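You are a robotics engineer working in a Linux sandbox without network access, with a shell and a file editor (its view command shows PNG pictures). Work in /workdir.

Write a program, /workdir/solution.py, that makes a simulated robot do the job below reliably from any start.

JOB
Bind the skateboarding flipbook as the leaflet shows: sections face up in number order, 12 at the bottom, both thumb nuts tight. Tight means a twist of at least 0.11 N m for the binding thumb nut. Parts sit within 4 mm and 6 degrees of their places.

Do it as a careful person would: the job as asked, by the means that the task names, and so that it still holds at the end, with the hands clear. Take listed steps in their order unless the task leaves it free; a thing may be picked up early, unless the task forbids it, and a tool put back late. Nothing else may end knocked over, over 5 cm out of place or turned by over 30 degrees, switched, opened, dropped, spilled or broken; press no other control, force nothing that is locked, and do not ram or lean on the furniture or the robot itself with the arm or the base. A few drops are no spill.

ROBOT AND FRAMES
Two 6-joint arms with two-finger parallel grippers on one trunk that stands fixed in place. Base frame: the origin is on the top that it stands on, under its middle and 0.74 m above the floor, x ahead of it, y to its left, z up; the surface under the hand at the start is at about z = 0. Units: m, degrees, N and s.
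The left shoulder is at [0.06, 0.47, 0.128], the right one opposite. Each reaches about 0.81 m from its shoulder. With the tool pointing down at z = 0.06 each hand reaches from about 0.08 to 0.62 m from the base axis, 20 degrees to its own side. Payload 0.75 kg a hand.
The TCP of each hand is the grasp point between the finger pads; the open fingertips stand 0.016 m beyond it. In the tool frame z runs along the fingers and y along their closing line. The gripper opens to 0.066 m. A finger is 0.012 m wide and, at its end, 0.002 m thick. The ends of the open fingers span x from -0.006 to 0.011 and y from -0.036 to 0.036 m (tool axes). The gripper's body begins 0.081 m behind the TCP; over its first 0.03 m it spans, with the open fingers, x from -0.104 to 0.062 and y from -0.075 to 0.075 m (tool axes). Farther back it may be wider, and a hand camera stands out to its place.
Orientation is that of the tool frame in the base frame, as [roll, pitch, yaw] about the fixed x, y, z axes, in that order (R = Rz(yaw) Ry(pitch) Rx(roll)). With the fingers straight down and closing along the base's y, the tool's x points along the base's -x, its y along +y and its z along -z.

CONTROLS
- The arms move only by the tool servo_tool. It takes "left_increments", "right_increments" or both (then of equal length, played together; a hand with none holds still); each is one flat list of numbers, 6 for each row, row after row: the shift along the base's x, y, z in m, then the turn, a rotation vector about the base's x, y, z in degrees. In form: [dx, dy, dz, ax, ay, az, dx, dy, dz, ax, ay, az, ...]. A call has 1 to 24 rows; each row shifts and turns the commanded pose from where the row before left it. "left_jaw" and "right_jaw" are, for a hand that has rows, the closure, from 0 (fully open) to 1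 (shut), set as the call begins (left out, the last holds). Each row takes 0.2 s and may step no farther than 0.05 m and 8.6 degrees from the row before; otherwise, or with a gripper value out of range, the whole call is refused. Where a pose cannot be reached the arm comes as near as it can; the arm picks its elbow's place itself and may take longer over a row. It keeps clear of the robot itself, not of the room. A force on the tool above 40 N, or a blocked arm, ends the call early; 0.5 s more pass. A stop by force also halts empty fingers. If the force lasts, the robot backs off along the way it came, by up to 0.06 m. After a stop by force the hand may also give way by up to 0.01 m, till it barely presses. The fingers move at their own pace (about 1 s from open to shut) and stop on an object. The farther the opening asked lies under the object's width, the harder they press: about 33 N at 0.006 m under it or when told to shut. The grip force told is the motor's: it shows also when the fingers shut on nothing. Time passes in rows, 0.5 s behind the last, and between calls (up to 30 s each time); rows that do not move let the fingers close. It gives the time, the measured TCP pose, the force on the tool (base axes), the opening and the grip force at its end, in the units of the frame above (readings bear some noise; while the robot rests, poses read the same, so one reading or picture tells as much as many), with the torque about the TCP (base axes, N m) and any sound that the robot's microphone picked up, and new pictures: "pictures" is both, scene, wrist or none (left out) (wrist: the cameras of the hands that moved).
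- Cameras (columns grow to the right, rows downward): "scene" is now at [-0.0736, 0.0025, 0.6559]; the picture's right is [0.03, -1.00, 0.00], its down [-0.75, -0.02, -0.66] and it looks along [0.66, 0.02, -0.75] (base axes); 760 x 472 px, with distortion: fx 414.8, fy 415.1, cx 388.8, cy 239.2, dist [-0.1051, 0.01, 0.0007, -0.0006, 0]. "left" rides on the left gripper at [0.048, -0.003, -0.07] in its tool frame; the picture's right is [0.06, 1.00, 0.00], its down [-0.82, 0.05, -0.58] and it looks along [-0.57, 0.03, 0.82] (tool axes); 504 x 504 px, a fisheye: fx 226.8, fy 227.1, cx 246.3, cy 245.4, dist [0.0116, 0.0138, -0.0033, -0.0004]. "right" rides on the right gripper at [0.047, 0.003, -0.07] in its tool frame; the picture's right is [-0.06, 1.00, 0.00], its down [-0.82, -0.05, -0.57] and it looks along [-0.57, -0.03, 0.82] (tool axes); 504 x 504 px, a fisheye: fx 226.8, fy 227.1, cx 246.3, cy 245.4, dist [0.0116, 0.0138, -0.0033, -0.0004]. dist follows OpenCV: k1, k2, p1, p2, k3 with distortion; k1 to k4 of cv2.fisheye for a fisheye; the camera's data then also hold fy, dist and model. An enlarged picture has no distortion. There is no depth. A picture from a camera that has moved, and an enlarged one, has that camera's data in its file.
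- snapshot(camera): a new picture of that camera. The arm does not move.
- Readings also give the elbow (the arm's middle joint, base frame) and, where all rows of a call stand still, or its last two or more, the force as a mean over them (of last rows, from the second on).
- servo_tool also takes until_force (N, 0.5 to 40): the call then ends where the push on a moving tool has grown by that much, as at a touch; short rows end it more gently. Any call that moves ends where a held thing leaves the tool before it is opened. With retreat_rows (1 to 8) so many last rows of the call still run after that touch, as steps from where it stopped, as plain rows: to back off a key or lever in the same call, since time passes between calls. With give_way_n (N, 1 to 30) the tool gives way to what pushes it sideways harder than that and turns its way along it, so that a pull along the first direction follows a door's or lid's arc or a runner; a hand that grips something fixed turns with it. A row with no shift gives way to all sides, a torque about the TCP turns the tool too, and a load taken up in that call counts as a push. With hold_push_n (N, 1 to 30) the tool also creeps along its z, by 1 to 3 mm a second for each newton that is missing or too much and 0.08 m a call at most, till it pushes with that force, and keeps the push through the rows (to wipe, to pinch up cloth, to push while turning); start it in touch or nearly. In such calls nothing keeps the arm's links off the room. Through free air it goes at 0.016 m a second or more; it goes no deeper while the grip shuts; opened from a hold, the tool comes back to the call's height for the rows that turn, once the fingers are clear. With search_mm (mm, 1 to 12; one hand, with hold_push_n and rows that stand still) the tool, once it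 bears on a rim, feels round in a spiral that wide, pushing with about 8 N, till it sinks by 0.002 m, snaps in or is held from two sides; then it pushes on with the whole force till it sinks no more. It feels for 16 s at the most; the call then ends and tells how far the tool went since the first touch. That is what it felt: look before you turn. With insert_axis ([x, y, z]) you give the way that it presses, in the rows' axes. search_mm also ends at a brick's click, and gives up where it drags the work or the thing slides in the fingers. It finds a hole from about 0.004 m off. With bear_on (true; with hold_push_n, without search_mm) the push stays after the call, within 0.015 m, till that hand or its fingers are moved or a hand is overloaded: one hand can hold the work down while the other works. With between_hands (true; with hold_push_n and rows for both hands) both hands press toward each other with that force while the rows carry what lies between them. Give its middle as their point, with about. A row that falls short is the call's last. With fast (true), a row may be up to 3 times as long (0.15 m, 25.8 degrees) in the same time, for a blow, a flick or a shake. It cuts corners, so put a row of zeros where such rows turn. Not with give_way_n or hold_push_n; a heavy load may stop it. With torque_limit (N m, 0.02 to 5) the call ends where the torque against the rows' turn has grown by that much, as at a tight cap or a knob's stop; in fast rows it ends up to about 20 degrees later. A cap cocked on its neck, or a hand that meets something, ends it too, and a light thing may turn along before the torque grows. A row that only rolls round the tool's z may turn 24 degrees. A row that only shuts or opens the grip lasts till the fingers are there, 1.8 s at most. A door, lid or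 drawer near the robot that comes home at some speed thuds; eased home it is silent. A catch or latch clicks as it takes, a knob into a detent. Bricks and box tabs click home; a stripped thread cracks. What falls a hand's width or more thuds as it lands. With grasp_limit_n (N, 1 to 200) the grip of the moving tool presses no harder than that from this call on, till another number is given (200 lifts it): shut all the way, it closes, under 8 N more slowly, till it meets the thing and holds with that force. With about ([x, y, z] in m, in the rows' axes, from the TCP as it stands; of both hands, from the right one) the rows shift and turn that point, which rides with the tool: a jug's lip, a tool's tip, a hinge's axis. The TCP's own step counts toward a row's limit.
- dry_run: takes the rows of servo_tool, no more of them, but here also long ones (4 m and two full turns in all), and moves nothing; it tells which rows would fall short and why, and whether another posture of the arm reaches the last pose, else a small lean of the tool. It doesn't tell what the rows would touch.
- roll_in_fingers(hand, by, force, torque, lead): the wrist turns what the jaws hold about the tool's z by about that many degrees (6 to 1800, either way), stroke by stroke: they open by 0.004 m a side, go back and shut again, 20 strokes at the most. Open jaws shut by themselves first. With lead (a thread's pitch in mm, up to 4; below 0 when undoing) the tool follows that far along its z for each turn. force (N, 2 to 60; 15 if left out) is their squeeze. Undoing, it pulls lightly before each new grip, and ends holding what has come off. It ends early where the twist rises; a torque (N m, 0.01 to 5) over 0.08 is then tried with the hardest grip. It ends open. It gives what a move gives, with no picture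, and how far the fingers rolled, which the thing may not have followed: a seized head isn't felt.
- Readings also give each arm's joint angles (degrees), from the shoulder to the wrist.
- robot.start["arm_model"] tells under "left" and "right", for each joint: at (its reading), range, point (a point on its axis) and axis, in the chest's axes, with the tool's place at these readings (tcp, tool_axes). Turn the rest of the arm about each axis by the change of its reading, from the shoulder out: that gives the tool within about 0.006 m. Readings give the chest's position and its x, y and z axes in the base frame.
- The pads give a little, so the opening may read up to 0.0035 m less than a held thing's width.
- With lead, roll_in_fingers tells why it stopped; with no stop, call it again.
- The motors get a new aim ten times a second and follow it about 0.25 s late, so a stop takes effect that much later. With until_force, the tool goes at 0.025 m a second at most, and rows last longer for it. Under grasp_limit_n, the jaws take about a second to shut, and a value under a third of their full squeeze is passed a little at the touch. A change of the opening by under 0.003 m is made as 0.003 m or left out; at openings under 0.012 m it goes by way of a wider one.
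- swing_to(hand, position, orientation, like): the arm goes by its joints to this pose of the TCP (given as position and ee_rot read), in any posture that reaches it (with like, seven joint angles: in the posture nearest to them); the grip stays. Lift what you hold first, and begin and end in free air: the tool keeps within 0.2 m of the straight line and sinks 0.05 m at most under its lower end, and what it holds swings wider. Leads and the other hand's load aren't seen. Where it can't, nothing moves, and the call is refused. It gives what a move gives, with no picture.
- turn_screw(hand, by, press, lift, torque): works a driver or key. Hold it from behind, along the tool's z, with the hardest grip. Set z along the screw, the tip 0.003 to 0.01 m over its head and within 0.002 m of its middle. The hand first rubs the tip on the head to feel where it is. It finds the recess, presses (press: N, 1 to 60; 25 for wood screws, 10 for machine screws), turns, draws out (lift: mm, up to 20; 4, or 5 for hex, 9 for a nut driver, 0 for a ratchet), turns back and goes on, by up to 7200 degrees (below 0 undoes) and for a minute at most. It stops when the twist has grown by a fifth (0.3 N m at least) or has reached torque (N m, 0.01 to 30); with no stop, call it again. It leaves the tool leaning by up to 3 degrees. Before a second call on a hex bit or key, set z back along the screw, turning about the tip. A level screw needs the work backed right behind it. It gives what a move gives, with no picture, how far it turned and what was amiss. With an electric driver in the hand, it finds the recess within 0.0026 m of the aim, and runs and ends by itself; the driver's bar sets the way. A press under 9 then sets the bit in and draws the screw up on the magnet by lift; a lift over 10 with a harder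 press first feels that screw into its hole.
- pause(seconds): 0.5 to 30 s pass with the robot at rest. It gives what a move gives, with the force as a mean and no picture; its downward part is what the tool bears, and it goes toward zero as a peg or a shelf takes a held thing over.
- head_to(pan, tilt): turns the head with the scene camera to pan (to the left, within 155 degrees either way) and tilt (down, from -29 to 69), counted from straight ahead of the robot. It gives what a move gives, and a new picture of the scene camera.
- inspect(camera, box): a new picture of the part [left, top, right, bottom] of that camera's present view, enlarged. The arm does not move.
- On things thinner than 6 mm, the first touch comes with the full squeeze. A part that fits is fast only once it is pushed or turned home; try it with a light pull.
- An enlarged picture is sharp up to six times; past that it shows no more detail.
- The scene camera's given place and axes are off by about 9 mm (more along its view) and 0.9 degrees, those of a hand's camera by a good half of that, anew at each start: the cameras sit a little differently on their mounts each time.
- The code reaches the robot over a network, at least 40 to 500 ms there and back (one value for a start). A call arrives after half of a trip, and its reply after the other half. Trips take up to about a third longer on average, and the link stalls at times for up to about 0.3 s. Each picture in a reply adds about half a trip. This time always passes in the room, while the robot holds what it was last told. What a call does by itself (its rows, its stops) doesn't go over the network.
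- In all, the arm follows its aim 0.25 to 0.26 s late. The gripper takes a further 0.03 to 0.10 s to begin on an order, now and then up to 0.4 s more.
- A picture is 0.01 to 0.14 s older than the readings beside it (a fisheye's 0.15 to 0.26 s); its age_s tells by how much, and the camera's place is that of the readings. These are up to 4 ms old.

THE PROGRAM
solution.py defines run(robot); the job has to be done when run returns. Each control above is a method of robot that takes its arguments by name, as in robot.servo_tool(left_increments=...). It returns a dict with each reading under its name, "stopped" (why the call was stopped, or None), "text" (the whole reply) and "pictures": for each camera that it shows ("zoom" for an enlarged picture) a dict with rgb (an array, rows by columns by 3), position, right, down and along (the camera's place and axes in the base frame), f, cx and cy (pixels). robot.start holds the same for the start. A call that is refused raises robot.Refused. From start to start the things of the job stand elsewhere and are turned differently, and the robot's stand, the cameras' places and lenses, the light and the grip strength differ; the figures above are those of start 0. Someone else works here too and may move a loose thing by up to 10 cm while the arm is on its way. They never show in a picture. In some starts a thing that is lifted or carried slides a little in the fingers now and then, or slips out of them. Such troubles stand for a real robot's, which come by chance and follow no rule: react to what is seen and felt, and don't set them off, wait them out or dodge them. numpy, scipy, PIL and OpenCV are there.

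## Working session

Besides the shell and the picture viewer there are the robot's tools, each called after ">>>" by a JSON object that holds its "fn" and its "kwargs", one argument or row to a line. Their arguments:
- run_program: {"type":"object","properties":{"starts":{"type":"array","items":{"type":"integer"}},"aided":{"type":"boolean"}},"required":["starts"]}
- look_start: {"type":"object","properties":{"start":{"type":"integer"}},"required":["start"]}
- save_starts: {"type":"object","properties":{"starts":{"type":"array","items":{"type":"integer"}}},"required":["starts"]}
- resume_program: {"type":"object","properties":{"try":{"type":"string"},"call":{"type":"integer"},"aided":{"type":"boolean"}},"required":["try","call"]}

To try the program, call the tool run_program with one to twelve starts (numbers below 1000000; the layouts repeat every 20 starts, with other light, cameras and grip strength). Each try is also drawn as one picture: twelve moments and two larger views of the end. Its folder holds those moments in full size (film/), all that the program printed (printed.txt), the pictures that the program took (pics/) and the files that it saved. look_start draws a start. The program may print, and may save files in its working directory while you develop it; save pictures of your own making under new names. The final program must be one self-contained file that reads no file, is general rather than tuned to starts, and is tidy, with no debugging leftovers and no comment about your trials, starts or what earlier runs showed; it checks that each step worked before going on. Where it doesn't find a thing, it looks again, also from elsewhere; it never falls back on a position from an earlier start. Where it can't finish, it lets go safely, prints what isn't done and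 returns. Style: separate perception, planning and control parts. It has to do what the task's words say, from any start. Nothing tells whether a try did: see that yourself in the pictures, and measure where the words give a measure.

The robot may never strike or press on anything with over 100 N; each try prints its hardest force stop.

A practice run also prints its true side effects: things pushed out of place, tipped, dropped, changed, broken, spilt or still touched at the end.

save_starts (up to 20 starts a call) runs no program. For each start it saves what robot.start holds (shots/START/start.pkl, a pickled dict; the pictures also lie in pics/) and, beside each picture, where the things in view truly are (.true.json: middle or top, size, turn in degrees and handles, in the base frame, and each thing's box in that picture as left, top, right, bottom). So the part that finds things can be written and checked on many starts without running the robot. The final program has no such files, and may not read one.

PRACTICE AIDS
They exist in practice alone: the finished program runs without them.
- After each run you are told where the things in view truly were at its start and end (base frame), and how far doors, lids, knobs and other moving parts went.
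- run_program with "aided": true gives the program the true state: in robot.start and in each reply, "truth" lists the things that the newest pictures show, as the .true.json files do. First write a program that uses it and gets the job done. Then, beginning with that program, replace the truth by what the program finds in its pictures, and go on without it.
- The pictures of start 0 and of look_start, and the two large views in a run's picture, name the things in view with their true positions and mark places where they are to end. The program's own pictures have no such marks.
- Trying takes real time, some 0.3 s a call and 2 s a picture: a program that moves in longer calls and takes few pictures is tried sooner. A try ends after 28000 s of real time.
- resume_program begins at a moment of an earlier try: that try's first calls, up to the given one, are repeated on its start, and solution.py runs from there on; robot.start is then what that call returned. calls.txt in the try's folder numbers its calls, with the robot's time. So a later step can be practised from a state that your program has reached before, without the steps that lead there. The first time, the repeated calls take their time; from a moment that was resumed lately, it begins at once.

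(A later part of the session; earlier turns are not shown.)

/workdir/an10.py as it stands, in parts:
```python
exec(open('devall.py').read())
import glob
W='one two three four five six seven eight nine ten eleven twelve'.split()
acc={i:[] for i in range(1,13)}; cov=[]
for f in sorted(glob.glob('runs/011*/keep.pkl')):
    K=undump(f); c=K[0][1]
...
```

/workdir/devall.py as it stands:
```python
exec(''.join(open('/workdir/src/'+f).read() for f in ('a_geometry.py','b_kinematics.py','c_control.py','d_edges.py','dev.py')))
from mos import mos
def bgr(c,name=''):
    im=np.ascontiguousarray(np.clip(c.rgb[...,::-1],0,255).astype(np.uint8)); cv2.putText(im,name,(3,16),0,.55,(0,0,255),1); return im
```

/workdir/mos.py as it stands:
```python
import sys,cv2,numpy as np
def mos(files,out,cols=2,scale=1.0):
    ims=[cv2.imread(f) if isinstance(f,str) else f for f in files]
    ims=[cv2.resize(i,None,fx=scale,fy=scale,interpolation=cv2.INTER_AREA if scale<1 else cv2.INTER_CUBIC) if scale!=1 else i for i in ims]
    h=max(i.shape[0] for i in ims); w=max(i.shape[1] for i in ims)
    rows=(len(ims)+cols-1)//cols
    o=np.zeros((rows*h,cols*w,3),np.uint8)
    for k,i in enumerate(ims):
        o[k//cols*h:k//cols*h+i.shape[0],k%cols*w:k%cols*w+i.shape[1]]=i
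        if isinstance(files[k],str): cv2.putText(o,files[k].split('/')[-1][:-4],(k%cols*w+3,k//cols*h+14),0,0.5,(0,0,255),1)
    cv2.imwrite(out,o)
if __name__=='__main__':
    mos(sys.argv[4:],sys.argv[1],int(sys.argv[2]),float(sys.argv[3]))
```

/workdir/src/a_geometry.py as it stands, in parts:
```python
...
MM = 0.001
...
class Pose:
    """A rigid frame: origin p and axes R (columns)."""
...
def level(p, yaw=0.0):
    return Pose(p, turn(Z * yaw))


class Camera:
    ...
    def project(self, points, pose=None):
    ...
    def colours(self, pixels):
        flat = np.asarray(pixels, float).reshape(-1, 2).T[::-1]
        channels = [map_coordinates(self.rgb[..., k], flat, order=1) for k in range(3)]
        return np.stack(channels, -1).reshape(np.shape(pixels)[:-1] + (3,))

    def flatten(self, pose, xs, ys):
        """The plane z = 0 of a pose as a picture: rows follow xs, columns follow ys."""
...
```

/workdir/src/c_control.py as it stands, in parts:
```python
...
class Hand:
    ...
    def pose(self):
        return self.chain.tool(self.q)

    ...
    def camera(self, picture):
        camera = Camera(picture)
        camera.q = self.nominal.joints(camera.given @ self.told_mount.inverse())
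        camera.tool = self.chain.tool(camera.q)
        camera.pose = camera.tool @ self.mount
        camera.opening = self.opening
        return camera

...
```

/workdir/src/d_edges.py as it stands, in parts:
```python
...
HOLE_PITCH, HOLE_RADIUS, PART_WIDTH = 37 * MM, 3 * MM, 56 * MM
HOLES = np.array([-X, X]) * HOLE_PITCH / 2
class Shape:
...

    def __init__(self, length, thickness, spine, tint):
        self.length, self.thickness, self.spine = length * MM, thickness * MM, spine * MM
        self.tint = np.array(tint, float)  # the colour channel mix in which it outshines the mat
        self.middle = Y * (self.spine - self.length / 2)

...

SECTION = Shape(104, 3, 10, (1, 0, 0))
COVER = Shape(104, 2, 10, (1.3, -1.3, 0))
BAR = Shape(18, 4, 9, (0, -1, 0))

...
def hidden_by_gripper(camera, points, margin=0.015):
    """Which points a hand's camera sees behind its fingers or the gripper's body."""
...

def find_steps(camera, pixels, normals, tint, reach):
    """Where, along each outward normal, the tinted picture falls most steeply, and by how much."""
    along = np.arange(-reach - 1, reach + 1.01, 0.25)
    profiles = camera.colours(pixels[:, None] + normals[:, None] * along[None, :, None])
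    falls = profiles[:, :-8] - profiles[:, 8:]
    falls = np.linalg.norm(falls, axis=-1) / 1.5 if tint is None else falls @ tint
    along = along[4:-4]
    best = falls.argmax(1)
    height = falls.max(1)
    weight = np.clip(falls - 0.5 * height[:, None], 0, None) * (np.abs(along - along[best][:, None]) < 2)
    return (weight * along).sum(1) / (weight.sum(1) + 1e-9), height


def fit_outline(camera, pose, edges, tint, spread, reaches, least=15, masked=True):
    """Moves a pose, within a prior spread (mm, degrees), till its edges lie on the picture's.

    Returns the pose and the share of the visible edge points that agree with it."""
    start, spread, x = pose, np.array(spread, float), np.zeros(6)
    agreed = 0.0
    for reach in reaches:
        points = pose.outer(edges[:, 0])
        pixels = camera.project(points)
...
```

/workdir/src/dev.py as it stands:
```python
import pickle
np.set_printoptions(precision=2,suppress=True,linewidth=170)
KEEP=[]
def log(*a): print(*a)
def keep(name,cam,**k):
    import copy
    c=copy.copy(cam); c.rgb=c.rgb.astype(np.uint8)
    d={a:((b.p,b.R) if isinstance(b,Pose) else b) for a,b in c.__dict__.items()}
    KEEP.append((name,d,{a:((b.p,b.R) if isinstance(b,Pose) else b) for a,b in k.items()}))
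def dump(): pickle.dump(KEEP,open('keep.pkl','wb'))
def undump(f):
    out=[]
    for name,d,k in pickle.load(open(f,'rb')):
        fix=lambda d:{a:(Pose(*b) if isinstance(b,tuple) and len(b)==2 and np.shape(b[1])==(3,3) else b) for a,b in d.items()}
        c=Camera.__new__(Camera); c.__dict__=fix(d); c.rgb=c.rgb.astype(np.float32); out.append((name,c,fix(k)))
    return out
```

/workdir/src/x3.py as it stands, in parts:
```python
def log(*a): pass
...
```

View /workdir/pics/a.png

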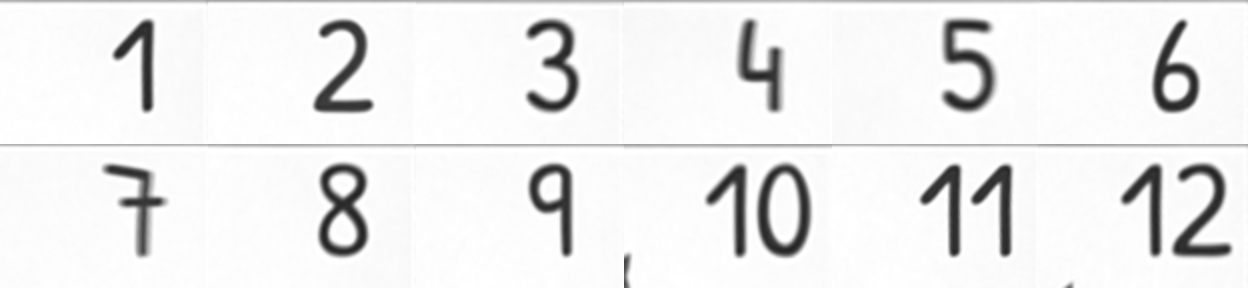

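```bash
cd /workdir && python3 - <<'E'
s=open('src/d_edges.py').read()
a=s.index("def find_steps("); b=s.index("def fit_outline(")
s=s[:a]+'''def find_steps(camera, pixels, normals, tint, reach):
    """Where, along each outward normal, the tinted picture falls most steeply, and by how much."""
    along = np.arange(-reach - 1, reach + 1.01, 0.25)
    profiles = camera.colours(pixels[:, None] + normals[:, None] * along[None, :, None])
    falls, logs = profiles[:, :-8] - profiles[:, 8:], np.log(profiles + 20)
    ratios = logs[:, :-8] - logs[:, 8:]
    if tint is None:
        falls, ratios = np.linalg.norm(falls, axis=-1) / 1.5, np.linalg.norm(ratios, axis=-1)
    else:
        falls, ratios = falls @ tint, ratios @ tint
    along = along[4:-4]
    falls = falls * (np.abs(along - along[ratios.argmax(1)][:, None]) < 2)
    height = falls.max(1)
    weight = np.clip(falls - 0.5 * height[:, None], 0, None)
    return (weight * along).sum(1) / (weight.sum(1) + 1e-9), height


'''+s[b:]
open('src/d_edges.py','w').write(s)
E
cat > src/e_survey.py <<'E'
# ---------------------------------------------------------------- perception: finding things

MAT_TOP, PAD_TOP = 9 * MM, 17 * MM  # the parts are laid out on low pads on the mat
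MAT_COLOUR = np.array([95.0, 130, 115])
DIGIT_STROKES = {  # pen strokes of the printed digits in mm: right, down
    "0": [[0, 3, -2, 4.5, -2.7, 8.2, -2, 12, 0, 13.4, 2, 12, 2.7, 8.2, 2, 4.5, 0, 3]],
    "1": [[-2.3, 6.9, 1.4, 3, 1.4, 13.4]],
    "2": [[-2.5, 4, 0, 2.9, 2, 4, 2.1, 6.5, -3, 13.1, 3, 13.1]],
    "3": [[-2.6, 4.1, 0, 2.9, 2.1, 4.2, 1.8, 6.9, -0.6, 7.8, 2.2, 8.5, 2.7, 11.2, 0.2, 13.2, -2.6, 12]],
    "4": [[-1.2, 3, -2, 9.5, 1.8, 9.5], [1.9, 6.5, 1.9, 13.4]],
    "5": [[2.4, 3.4, -2.2, 3, -2.2, 7.2, 0.9, 7, 2.8, 9.4, 2, 12.2, 0, 13.2, -2.6, 11.9]],
    "6": [[0.9, 3, -1.4, 6.5, -2.2, 10.6, -1.5, 12.8, 0.2, 13.4, 2.2, 11.5, 1.8, 9, 0, 8.2, -2, 9]],
    "7": [[-3.5, 3, 1.4, 4, 0.9, 13.5], [-1.8, 7.2, 3.4, 7.2]],
    "8": [[0, 3, -2.4, 4.5, -1.8, 6.8, 2, 9.5, 2.2, 12.2, 0, 13.5, -2.4, 12, -2, 9.5, 1.8, 6.8, 2.2, 4.5, 0, 3]],
    "9": [[1.8, 7.4, -0.5, 8.2, -2.2, 6.4, -1.8, 3.8, 0.5, 3, 1.9, 3.9, 1.9, 13.5]],
}
NUMBERS = range(1, 13)


def disc(diameter):
    return cv2.getStructuringElement(cv2.MORPH_ELLIPSE, (int(diameter) | 1,) * 2)


def blobs(mask, speck, gap):
    """Outlines of a mask's patches, with gaps and specks under these sizes in pixels removed."""
    mask = cv2.morphologyEx(mask.astype(np.uint8), cv2.MORPH_CLOSE, disc(gap))
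    outlines = cv2.findContours(mask, cv2.RETR_EXTERNAL, cv2.CHAIN_APPROX_NONE)[0]
    cv2.drawContours(mask, outlines, -1, 1, cv2.FILLED)
    mask = cv2.morphologyEx(mask, cv2.MORPH_OPEN, disc(speck))
    return cv2.findContours(mask, cv2.RETR_EXTERNAL, cv2.CHAIN_APPROX_NONE)[0]


class TopView:
    """A picture laid flat on a level plane, one pixel to a millimetre, and sorted by colour."""

    def __init__(self, camera, centre, half):
        self.camera, self.corner = camera, np.array(centre, float) - [*half, 0]
        xs, ys = (np.arange(0, 2 * h, MM) for h in half)
        rgb, seen = camera.flatten(level(self.corner), xs, ys)
        seen &= ~hidden_by_gripper(camera, self.corner + np.stack(np.broadcast_arrays(xs[:, None], ys, 0.0), -1))
        red, green, blue = np.moveaxis(cv2.GaussianBlur(rgb, (0, 0), 0.8) + 4, -1, 0)
        mat = seen & (green > 1.14 * red) & (green > 40)
        self.on_mat = np.zeros(mat.shape, np.uint8)
        wide = cv2.morphologyEx(mat.astype(np.uint8), cv2.MORPH_OPEN, disc(9)) > 0
        if wide.sum() > 500:
            cv2.fillConvexPoly(self.on_mat, cv2.convexHull(np.argwhere(wide)[:, ::-1].astype(np.int32)), 1)
            gain = MAT_COLOUR / np.median(np.stack([red, green, blue], -1)[wide], 0)
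            red, green, blue = red * gain[0], green * gain[1], blue * gain[2]
        other = seen & ~mat & (self.on_mat > 0)
        warmth, yellowness = (red - blue) / (red + blue), (green - blue) / (green + blue)
        self.masks = {
            "white": other & (warmth < 0.1) & (green > 135),
            "brown": other & (warmth > 0.13) & (yellowness < 0.3) & (red > 1.08 * green),
            "black": other & (np.abs(warmth) < 0.11) & (green < 95),
            "brass": other & (yellowness > 0.24) & (red < 1.33 * green),
        }

    def place(self, pixel):
        return self.corner + np.array([pixel[1], pixel[0], 0]) * MM

    def rectangles(self, colour, speck=9):
        """Middle, yaw of the long side from the base's y, length and width of each patch."""
        found = []
        for outline in blobs(self.masks[colour], speck, 3):
            middle, (across, down), angle = cv2.minAreaRect(outline)
            yaw = -angle if across > down else 90 - angle
            found.append((self.place(middle), (yaw + 90) % 180 - 90, max(across, down) * MM, min(across, down) * MM))
        return found

    def parts(self, shape):
        """Rough poses of the patches that have a part's colour and size."""
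        size = np.sort([shape.length, PART_WIDTH])[::-1]
        found = []
        for middle, yaw, *sides in self.rectangles(shape.colour):
            if (np.abs(sides - size) < 0.14 * size + 5 * MM).all():
                yaw = yaw if shape.length > PART_WIDTH else yaw % 180 - 90
                found.append(level(middle, yaw) @ Pose(-shape.middle))
        return found

    def nuts(self):
        found = []
        for outline in blobs(self.masks["brass"], 11, 5):
            middle, radius = cv2.minEnclosingCircle(outline)
            if 6 < radius < 17:
                found.append(self.place(middle))
        return found

    def jig(self):
        """The jig's middle and yaw, or None."""
        for middle, yaw, length, width in self.rectangles("brown", 25):
            if 108 * MM < length < 140 * MM and 68 * MM < width < 100 * MM:
                return level(middle, yaw)
        return None


def spine_ahead(camera, pose, shape):
    """The pose of an outline, turned round if its holes show at the other end."""
    other = pose @ level(2 * shape.middle, 180)

    def holes(pose):
        ring = np.array([X, Y, -X, -Y])
        inner, outer = (camera.colours(camera.project(pose.outer(HOLES[:, None] + ring * radius))) @ shape.tint
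                        for radius in (1 * MM, 6 * MM))
        return np.median(outer - inner)

    return other if shape is not BAR and holes(other) > holes(pose) else pose


def number_template(number):
    picture = np.zeros((128, 160), np.float32)
    digits = str(number)
    for place, digit in enumerate(digits):
        for stroke in DIGIT_STROKES[digit]:
            points = np.reshape(stroke, (-1, 2)) + [10 + 6.4 * (place - (len(digits) - 1) / 2), 0]
            cv2.polylines(picture, [np.int32(points * 8)], False, 1.0, 11)
    return cv2.GaussianBlur(cv2.resize(picture, None, fx=0.25, fy=0.25, interpolation=cv2.INTER_AREA), (0, 0), 0.7)[2:]


def read_number(camera, pose):
    """How well the print on a section matches each of the numbers."""
    rgb, _ = camera.flatten(pose, np.arange(28, 10, -0.5) * MM, np.arange(-73, -97, -0.5) * MM)
    shade = rgb[..., 0] / (np.percentile(rgb[:, :40, 0], 75) + 1)
    ink = np.float32(np.clip(0.95 - shade, 0, None))
    ink[:3], ink[:, 40:] = 0, 0
    return np.array([cv2.matchTemplate(ink, number_template(n), cv2.TM_CCOEFF_NORMED).max() for n in NUMBERS])


E
python3 - <<'E'
s=open('src/d_edges.py').read()
s=s.replace("def __init__(self, length, thickness, spine, tint):","def __init__(self, length, thickness, spine, colour, tint):").replace("        self.tint = np.array(tint, float)  #","        self.colour = colour\n        self.tint = np.array(tint, float)  #")
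s=s.replace('10, (1, 0, 0))','10, "white", (1, 0, 0))').replace('10, (1.3, -1.3, 0))','10, "brown", (1.3, -1.3, 0))').replace('9, (0, -1, 0))','9, "black", (0, -1, 0))')
open('src/d_edges.py','w').write(s)
s=open('devall.py').read().replace("'d_edges.py',","'d_edges.py','e_survey.py',"); open('devall.py','w').write(s)
E
cat > an11.py <<'E'
exec(open('devall.py').read())
import glob,time
W='one two three four five six seven eight nine ten eleven twelve'.split()
ims=[]
for f in sorted(glob.glob('runs/011*/keep.pkl')):
    K=undump(f); c=K[0][1]; t0=time.time(); V=TopView(c,[.38,0,.02],(.3,.56))
    im=np.zeros(V.on_mat.shape+(3,),np.uint8); im[V.on_mat>0]=(0,80,0)
    for k,col in (('white',(255,255,255)),('brown',(30,90,160)),('black',(255,0,0)),('brass',(0,255,255))): im[V.masks[k]]=col
    ims.append(im[::-1,::-1][60:-40])
    print(f,len(V.parts(SECTION)),len(V.parts(COVER)),len(V.parts(BAR)),len(V.nuts()),[(r[0]/MM,round(r[1]),round(r[2]/MM),round(r[3]/MM)) for r in V.rectangles('brown',25)+V.rectangles('black')],round(time.time()-t0,2))
    M=[];A=[]
    P=V.parts(SECTION)
    for n,z,k in K:
        if n=='zoom' and 'section' in k['t']['name']:
            part=min(P,key=lambda p:np.linalg.norm(p.outer(SECTION.middle)-k['t']['centre']))
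            p,a=fit_outline(z,part,SECTION.outline(part.inner(z.pose.p)),SECTION.tint,[15,15,15,.1,.1,3],(20,12,6,3,3),25)
            p=spine_ahead(z,p,SECTION); sc=read_number(z,p); i=W.index(k['t']['name'].split()[-1]); M.append((sc[i],sc[i]-np.delete(sc,i).max())); A.append(a)
    print('   ',np.min(M,0),np.array(A))
mos(ims,'pics/a.png',2,0.6)
E
python3 an11.py
```

```text
runs/011_start21/keep.pkl 12 1 1 2 [(array([487. , -50.5,  20. ]), 0, 99, 56), (array([306.73, -51.49,  20.  ]), -1, 117, 77), (array([404.5,   3.5,  20. ]), -90, 53, 15)] 0.18
    [0.81 0.12] [1.   1.   1.   1.   1.   1.   0.99 1.   1.   1.   1.   1.  ]
runs/011_start22/keep.pkl 12 1 1 2 [(array([500.5, -17.5,  20. ]), 0, 101, 55), (array([315. , -18.5,  20. ]), 0, 117, 76), (array([417. ,  36.5,  20. ]), -90, 54, 17)] 0.14
    [0.8  0.12] [1. 1. 1. 1. 1. 1. 1. 1. 1. 1. 1. 1.]
runs/011_start27/keep.pkl 12 1 1 2 [(array([396.,   2.,  20.]), 0, 104, 58), (array([211.,   4.,  20.]), 0, 120, 76), (array([312.5,  58. ,  20. ]), -90, 53, 16)] 0.12
    [0.8  0.12] [1.   1.   1.   0.99 0.99 1.   0.99 1.   1.   1.   1.   1.  ]
runs/011_start34/keep.pkl 12 1 1 2 [(array([397.5,   1.5,  20. ]), 0, 99, 53), (array([215.,  -1.,  20.]), 0, 114, 72), (array([314. ,  54.5,  20. ]), -90, 52, 15)] 0.11
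    [0.8  0.11] [1.   0.99 1.   0.98 0.98 1.   0.96 1.   0.99 1.   0.99 0.99]
runs/011_start35/keep.pkl 12 1 1 2 [(array([439. , -99.5,  20. ]), 0, 101, 56), (array([256.44, -99.69,  20.  ]), -1, 119, 75), (array([356.5, -45. ,  20. ]), -90, 55, 18)] 0.11
    [0.81 0.11] [1.   0.96 1.   0.99 1.   1.   1.   1.   0.98 0.99 1.   1.  ]
runs/011_start36/keep.pkl 12 1 1 2 [(array([452. ,  42.5,  20. ]), 0, 99, 54), (array([268. ,  41.5,  20. ]), 0, 115, 74), (array([368. ,  96.5,  20. ]), -90, 54, 17)] 0.12
    [0.8  0.12] [1.   1.   1.   1.   1.   0.99 1.   1.   1.   1.   1.   1.  ]
runs/011_start37/keep.pkl 12 1 1 2 [(array([498.5,  49. ,  20. ]), 0, 102, 57), (array([313.5,  47. ,  20. ]), 0, 118, 77), (array([414., 102.,  20.]), -90, 52, 14)] 0.12
    [0.81 0.13] [1.   1.   1.   1.   1.   1.   1.   1.   1.   1.   1.   0.99]
runs/011_start38/keep.pkl 12 1 1 2 [(array([ 502.5, -113.5,   20. ]), 0, 101, 55), (array([ 313.5, -116. ,   20. ]), 0, 118, 77), (array([416., -58.,  20.]), -90, 54, 16)] 0.11
    [0.81 0.12] [0.98 1.   0.97 1.   1.   0.99 1.   0.98 1.   1.   0.98 0.98]
```

View /workdir/pics/a.png

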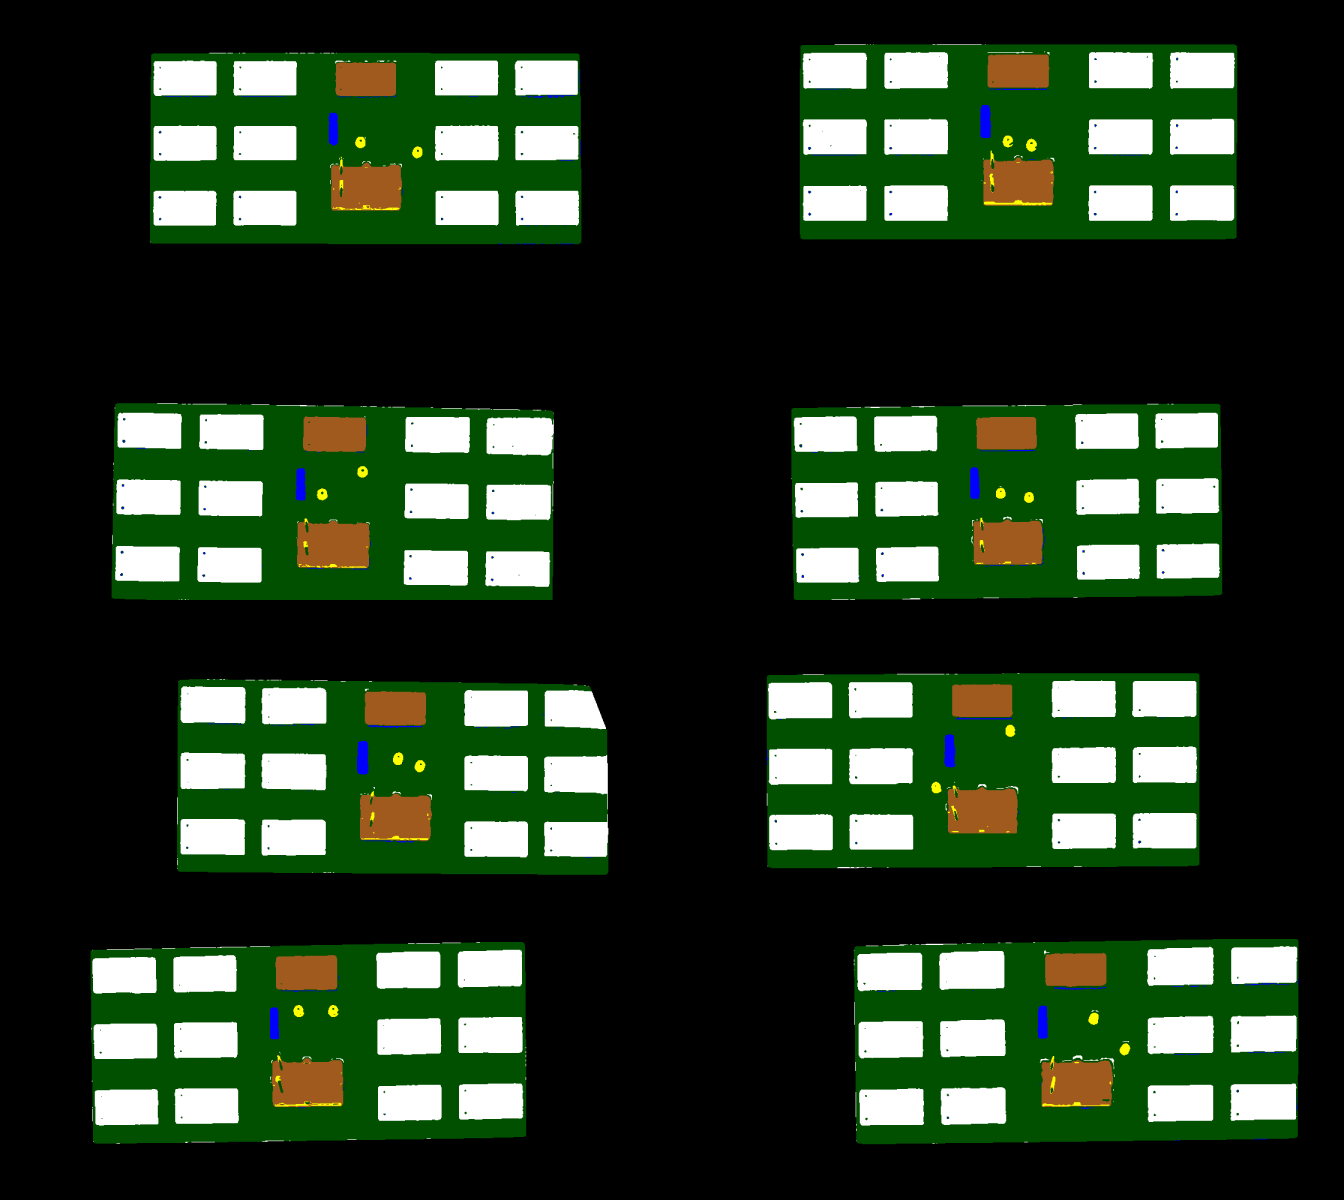

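```bash
cd /workdir; ls; ls src runs; cat mk.sh devall.py; cat src/a_geometry.py src/b_kinematics.py
```

```text
an1.pkl
an1.py
an10.py
an11.py
an2.pkl
an2.py
an3.py
an4.py
an5.pkl
an5.py
an6.py
an7.py
an8.py
an9.py
cam.py
devall.py
digits.pkl
e1.py
e2.py
e3.py
e3lib.py
e4.py
e5.py
gt.py
kin.py
lib0.py
mk.sh
mos.py
pics
runs
shots
solution.py
src
start0
t1.py
t2.py
runs:
002_start1
003_start0
004_start0
005_start0
006_start0
006_start1
006_start2
007_start1
007_start2
008_start0
008_start8
009_start0
010_start0
010_start3
011_start21
011_start22
011_start27
011_start34
011_start35
011_start36
011_start37
011_start38

src:
a_geometry.py
b_kinematics.py
c_control.py
d_edges.py
dev.py
e_survey.py
x1.py
x2.py
x3.py
xcommon.py
#!/bin/bash
cd /workdir/src && cat "$@" > ../solution.py
exec(''.join(open('/workdir/src/'+f).read() for f in ('a_geometry.py','b_kinematics.py','c_control.py','d_edges.py','e_survey.py','dev.py')))
from mos import mos
def bgr(c,name=''):
    im=np.ascontiguousarray(np.clip(c.rgb[...,::-1],0,255).astype(np.uint8)); cv2.putText(im,name,(3,16),0,.55,(0,0,255),1); return im
import cv2
import numpy as np
from scipy.ndimage import map_coordinates
from scipy.optimize import least_squares, linear_sum_assignment, nnls
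from scipy.spatial.transform import Rotation

MM = 0.001
X, Y, Z = np.eye(3)


# ---------------------------------------------------------------- geometry

def turn(vector):
    """Rotation matrix of a rotation vector in degrees."""
    return cv2.Rodrigues(np.radians(np.asarray(vector, float)))[0]


def turn_vector(matrix):
    return Rotation.from_matrix(matrix).as_rotvec(degrees=True)


def unit(v):
    return v / (np.linalg.norm(v, axis=-1, keepdims=True) + 1e-12)


class Pose:
    """A rigid frame: origin p and axes R (columns)."""

    def __init__(self, p=(0, 0, 0), R=np.eye(3)):
        self.p, self.R = np.array(p, float), np.array(R, float)

    def __matmul__(self, other):
        return Pose(self.p + self.R @ other.p, self.R @ other.R)

    def inverse(self):
        return Pose(-self.p @ self.R, self.R.T)

    def outer(self, points):
        return np.asarray(points) @ self.R.T + self.p

    def inner(self, points):
        return (np.asarray(points) - self.p) @ self.R

    def moved(self, shift, vector=(0, 0, 0)):
        """Shifted, and turned about its own origin, along the outer axes."""
        return Pose(self.p + shift, turn(vector) @ self.R)

    def to(self, other):
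        """The shift and the rotation vector that lead to the other pose."""
        return np.r_[other.p - self.p, turn_vector(other.R @ self.R.T)]

    @property
    def yaw(self):
        return np.degrees(np.arctan2(self.R[1, 0], self.R[0, 0]))


def level(p, yaw=0.0):
    return Pose(p, turn(Z * yaw))


class Camera:
    """A picture with its lens model and its pose (x right, y down, z along)."""

    def __init__(self, picture, pose=None):
        self.rgb = np.asarray(picture["rgb"], np.float32)
        u, _, vt = np.linalg.svd(np.array([picture[k] for k in ("right", "down", "along")], float).T)
        self.given = Pose(picture["position"], u @ vt)
        self.pose = pose or self.given
        self.model = picture.get("model")
        self.dist = np.array(picture.get("dist", np.zeros(5)), float)
        self.f = np.array([picture["f"], picture.get("fy", picture["f"])], float)
        self.c = np.array([picture["cx"], picture["cy"]], float) - (0.5 if self.model else 0.0)

    def project(self, points, pose=None):
        local = (pose or self.pose).inner(points)
        if self.model == "fisheye":
            radius = np.hypot(local[..., 0], local[..., 1]) + 1e-12
            angle = np.arctan2(radius, local[..., 2])
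            bent = angle * np.polyval(np.r_[self.dist[::-1], 1], angle ** 2)
            flat = local[..., :2] * (bent / radius)[..., None]
        else:
            flat = local[..., :2] / np.maximum(local[..., 2:], 1e-6)
            if self.model:
                k1, k2, p1, p2, k3 = self.dist
                x, y = flat[..., 0], flat[..., 1]
                r2 = np.minimum(x * x + y * y, 2.0)
                gain = 1 + r2 * (k1 + r2 * (k2 + r2 * k3))
                flat = np.stack([x * gain + 2 * p1 * x * y + p2 * (r2 + 2 * x * x),
                                 y * gain + p1 * (r2 + 2 * y * y) + 2 * p2 * x * y], -1)
        return flat * self.f + self.c

    def rays(self, pixels):
        pixels = np.asarray(pixels, float)
        matrix = np.array([[self.f[0], 0, self.c[0]], [0, self.f[1], self.c[1]], [0, 0, 1]])
        undistort = cv2.fisheye.undistortPoints if self.model == "fisheye" else cv2.undistortPoints
        flat = undistort(pixels.reshape(-1, 1, 2), matrix, self.dist).reshape(pixels.shape)
        return unit(np.concatenate([flat, np.ones_like(flat[..., :1])], -1)) @ self.pose.R.T

    def on_plane(self, pixels, z):
        rays = self.rays(pixels)
        return self.pose.p + rays * ((z - self.pose.p[2]) / rays[..., 2])[..., None]

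    def sees(self, pixels, margin=3):
        size = np.array(self.rgb.shape[1::-1])
        inside = ((pixels > margin) & (pixels < size - 1 - margin)).all(-1)
        if self.model == "fisheye":
            inside &= np.linalg.norm(pixels - self.c, axis=-1) < 1.06 * self.f[0]
        return inside

    def colours(self, pixels):
        flat = np.asarray(pixels, float).reshape(-1, 2).T[::-1]
        channels = [map_coordinates(self.rgb[..., k], flat, order=1) for k in range(3)]
        return np.stack(channels, -1).reshape(np.shape(pixels)[:-1] + (3,))

    def flatten(self, pose, xs, ys):
        """The plane z = 0 of a pose as a picture: rows follow xs, columns follow ys."""
        grid = np.stack(np.broadcast_arrays(xs[:, None], ys[None], 0.0), -1)
        pixels = self.project(pose.outer(grid))
        seen = self.sees(pixels, 0)
        pixels = pixels.astype(np.float32)
        return cv2.remap(self.rgb, pixels[..., 0], pixels[..., 1], cv2.INTER_LINEAR) * seen[..., None], seen


# ---------------------------------------------------------------- kinematics

JOINT_LOW = np.array([-175, -104, 2, -175, -105, -175.0])
JOINT_HIGH = np.array([175, 70, 178, 175, 126, 175.0])
UPPER_ARM, FOREARM, HAND = np.array([0.05955, 0, 0.3]), 0.3, 0.2
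LONGEST_REACH = 0.598


def about(axis, degrees):
    c, s = np.cos(np.radians(degrees)), np.sin(np.radians(degrees))
    if axis == "y":
        return np.array([[c, 0, s], [0, 1, 0], [-s, 0, c]])
    return np.array([[c, -s, 0], [s, c, 0], [0, 0, 1]])


class Chain:
    """The joints of one arm. With errors of zero it gives the robot's own readings."""

    def __init__(self, side, errors=np.zeros(11)):
        self.side, self.errors = side, np.array(errors, float)
        self.sign = 1 if side == "right" else -1
        self.offsets = self.errors[:6]
        self.shoulder = np.array([0.06, -0.47 * self.sign, 0.128]) + self.errors[6:9] * MM
        self.stand = turn([*self.errors[9:11], 0])

    def frames(self, q):
        q, s = q + self.offsets, self.sign
        swung = self.stand @ about("z", s * q[0])
        upper = swung @ about("y", q[1])
        fore = upper @ about("y", q[2])
        rolled = fore @ about("z", s * q[3])
        bent = rolled @ about("y", q[4])
        elbow = self.shoulder + upper @ UPPER_ARM
        wrist = elbow + fore[:, 2] * FOREARM
        tool = Pose(wrist + bent[:, 2] * HAND, bent @ about("z", s * q[5]))
        axes = np.array([s * swung[:, 2], swung[:, 1], upper[:, 1], s * fore[:, 2], rolled[:, 1], s * bent[:, 2]])
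        return tool, axes, np.array([self.shoulder, self.shoulder, elbow, wrist, wrist, wrist])

    def tool(self, q):
        return self.frames(q)[0]

    def jacobian(self, q):
        tool, axes, points = self.frames(q)
        return np.vstack([np.radians(np.cross(axes, tool.p - points).T), axes.T])

    def reach(self, pose):
        return np.linalg.norm(pose.p - pose.R[:, 2] * HAND - self.shoulder)

    def joints(self, pose):
        """The elbow-up joint angles for a tool pose; out of reach, the arm points at it."""
        s = self.sign
        wrist = self.stand.T @ (pose.p - pose.R[:, 2] * HAND - self.shoulder)
        span, upper = min(np.linalg.norm(wrist), LONGEST_REACH + 4 * MM), np.linalg.norm(UPPER_ARM)
        crook = np.degrees(np.arctan2(UPPER_ARM[0], UPPER_ARM[2]))
        swing = np.degrees(np.arctan2(wrist[1], wrist[0]))
        at_shoulder, at_elbow = np.degrees(np.arccos(np.clip(
            [(upper ** 2 + span ** 2 - FOREARM ** 2) / (2 * upper * span),
             (span ** 2 - upper ** 2 - FOREARM ** 2) / (2 * upper * FOREARM)], -1, 1)))
        lift = np.degrees(np.arctan2(np.hypot(*wrist[:2]), wrist[2])) - at_shoulder - crook
        bend = at_elbow + crook
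        rest = (self.stand @ about("z", swing) @ about("y", lift + bend)).T @ pose.R
        roll, pitch, spin = Rotation.from_matrix(rest).as_euler("ZYZ", degrees=True)
        return np.array([s * swing, lift, bend, s * roll, pitch, s * spin]) - self.offsets

    def margin(self, pose):
        """Degrees left to the nearest joint limit; below zero the pose is out of reach."""
        q = self.joints(pose)
        return min((q - JOINT_LOW).min(), (JOINT_HIGH - q).min(), (LONGEST_REACH - self.reach(pose)) / MM)
```

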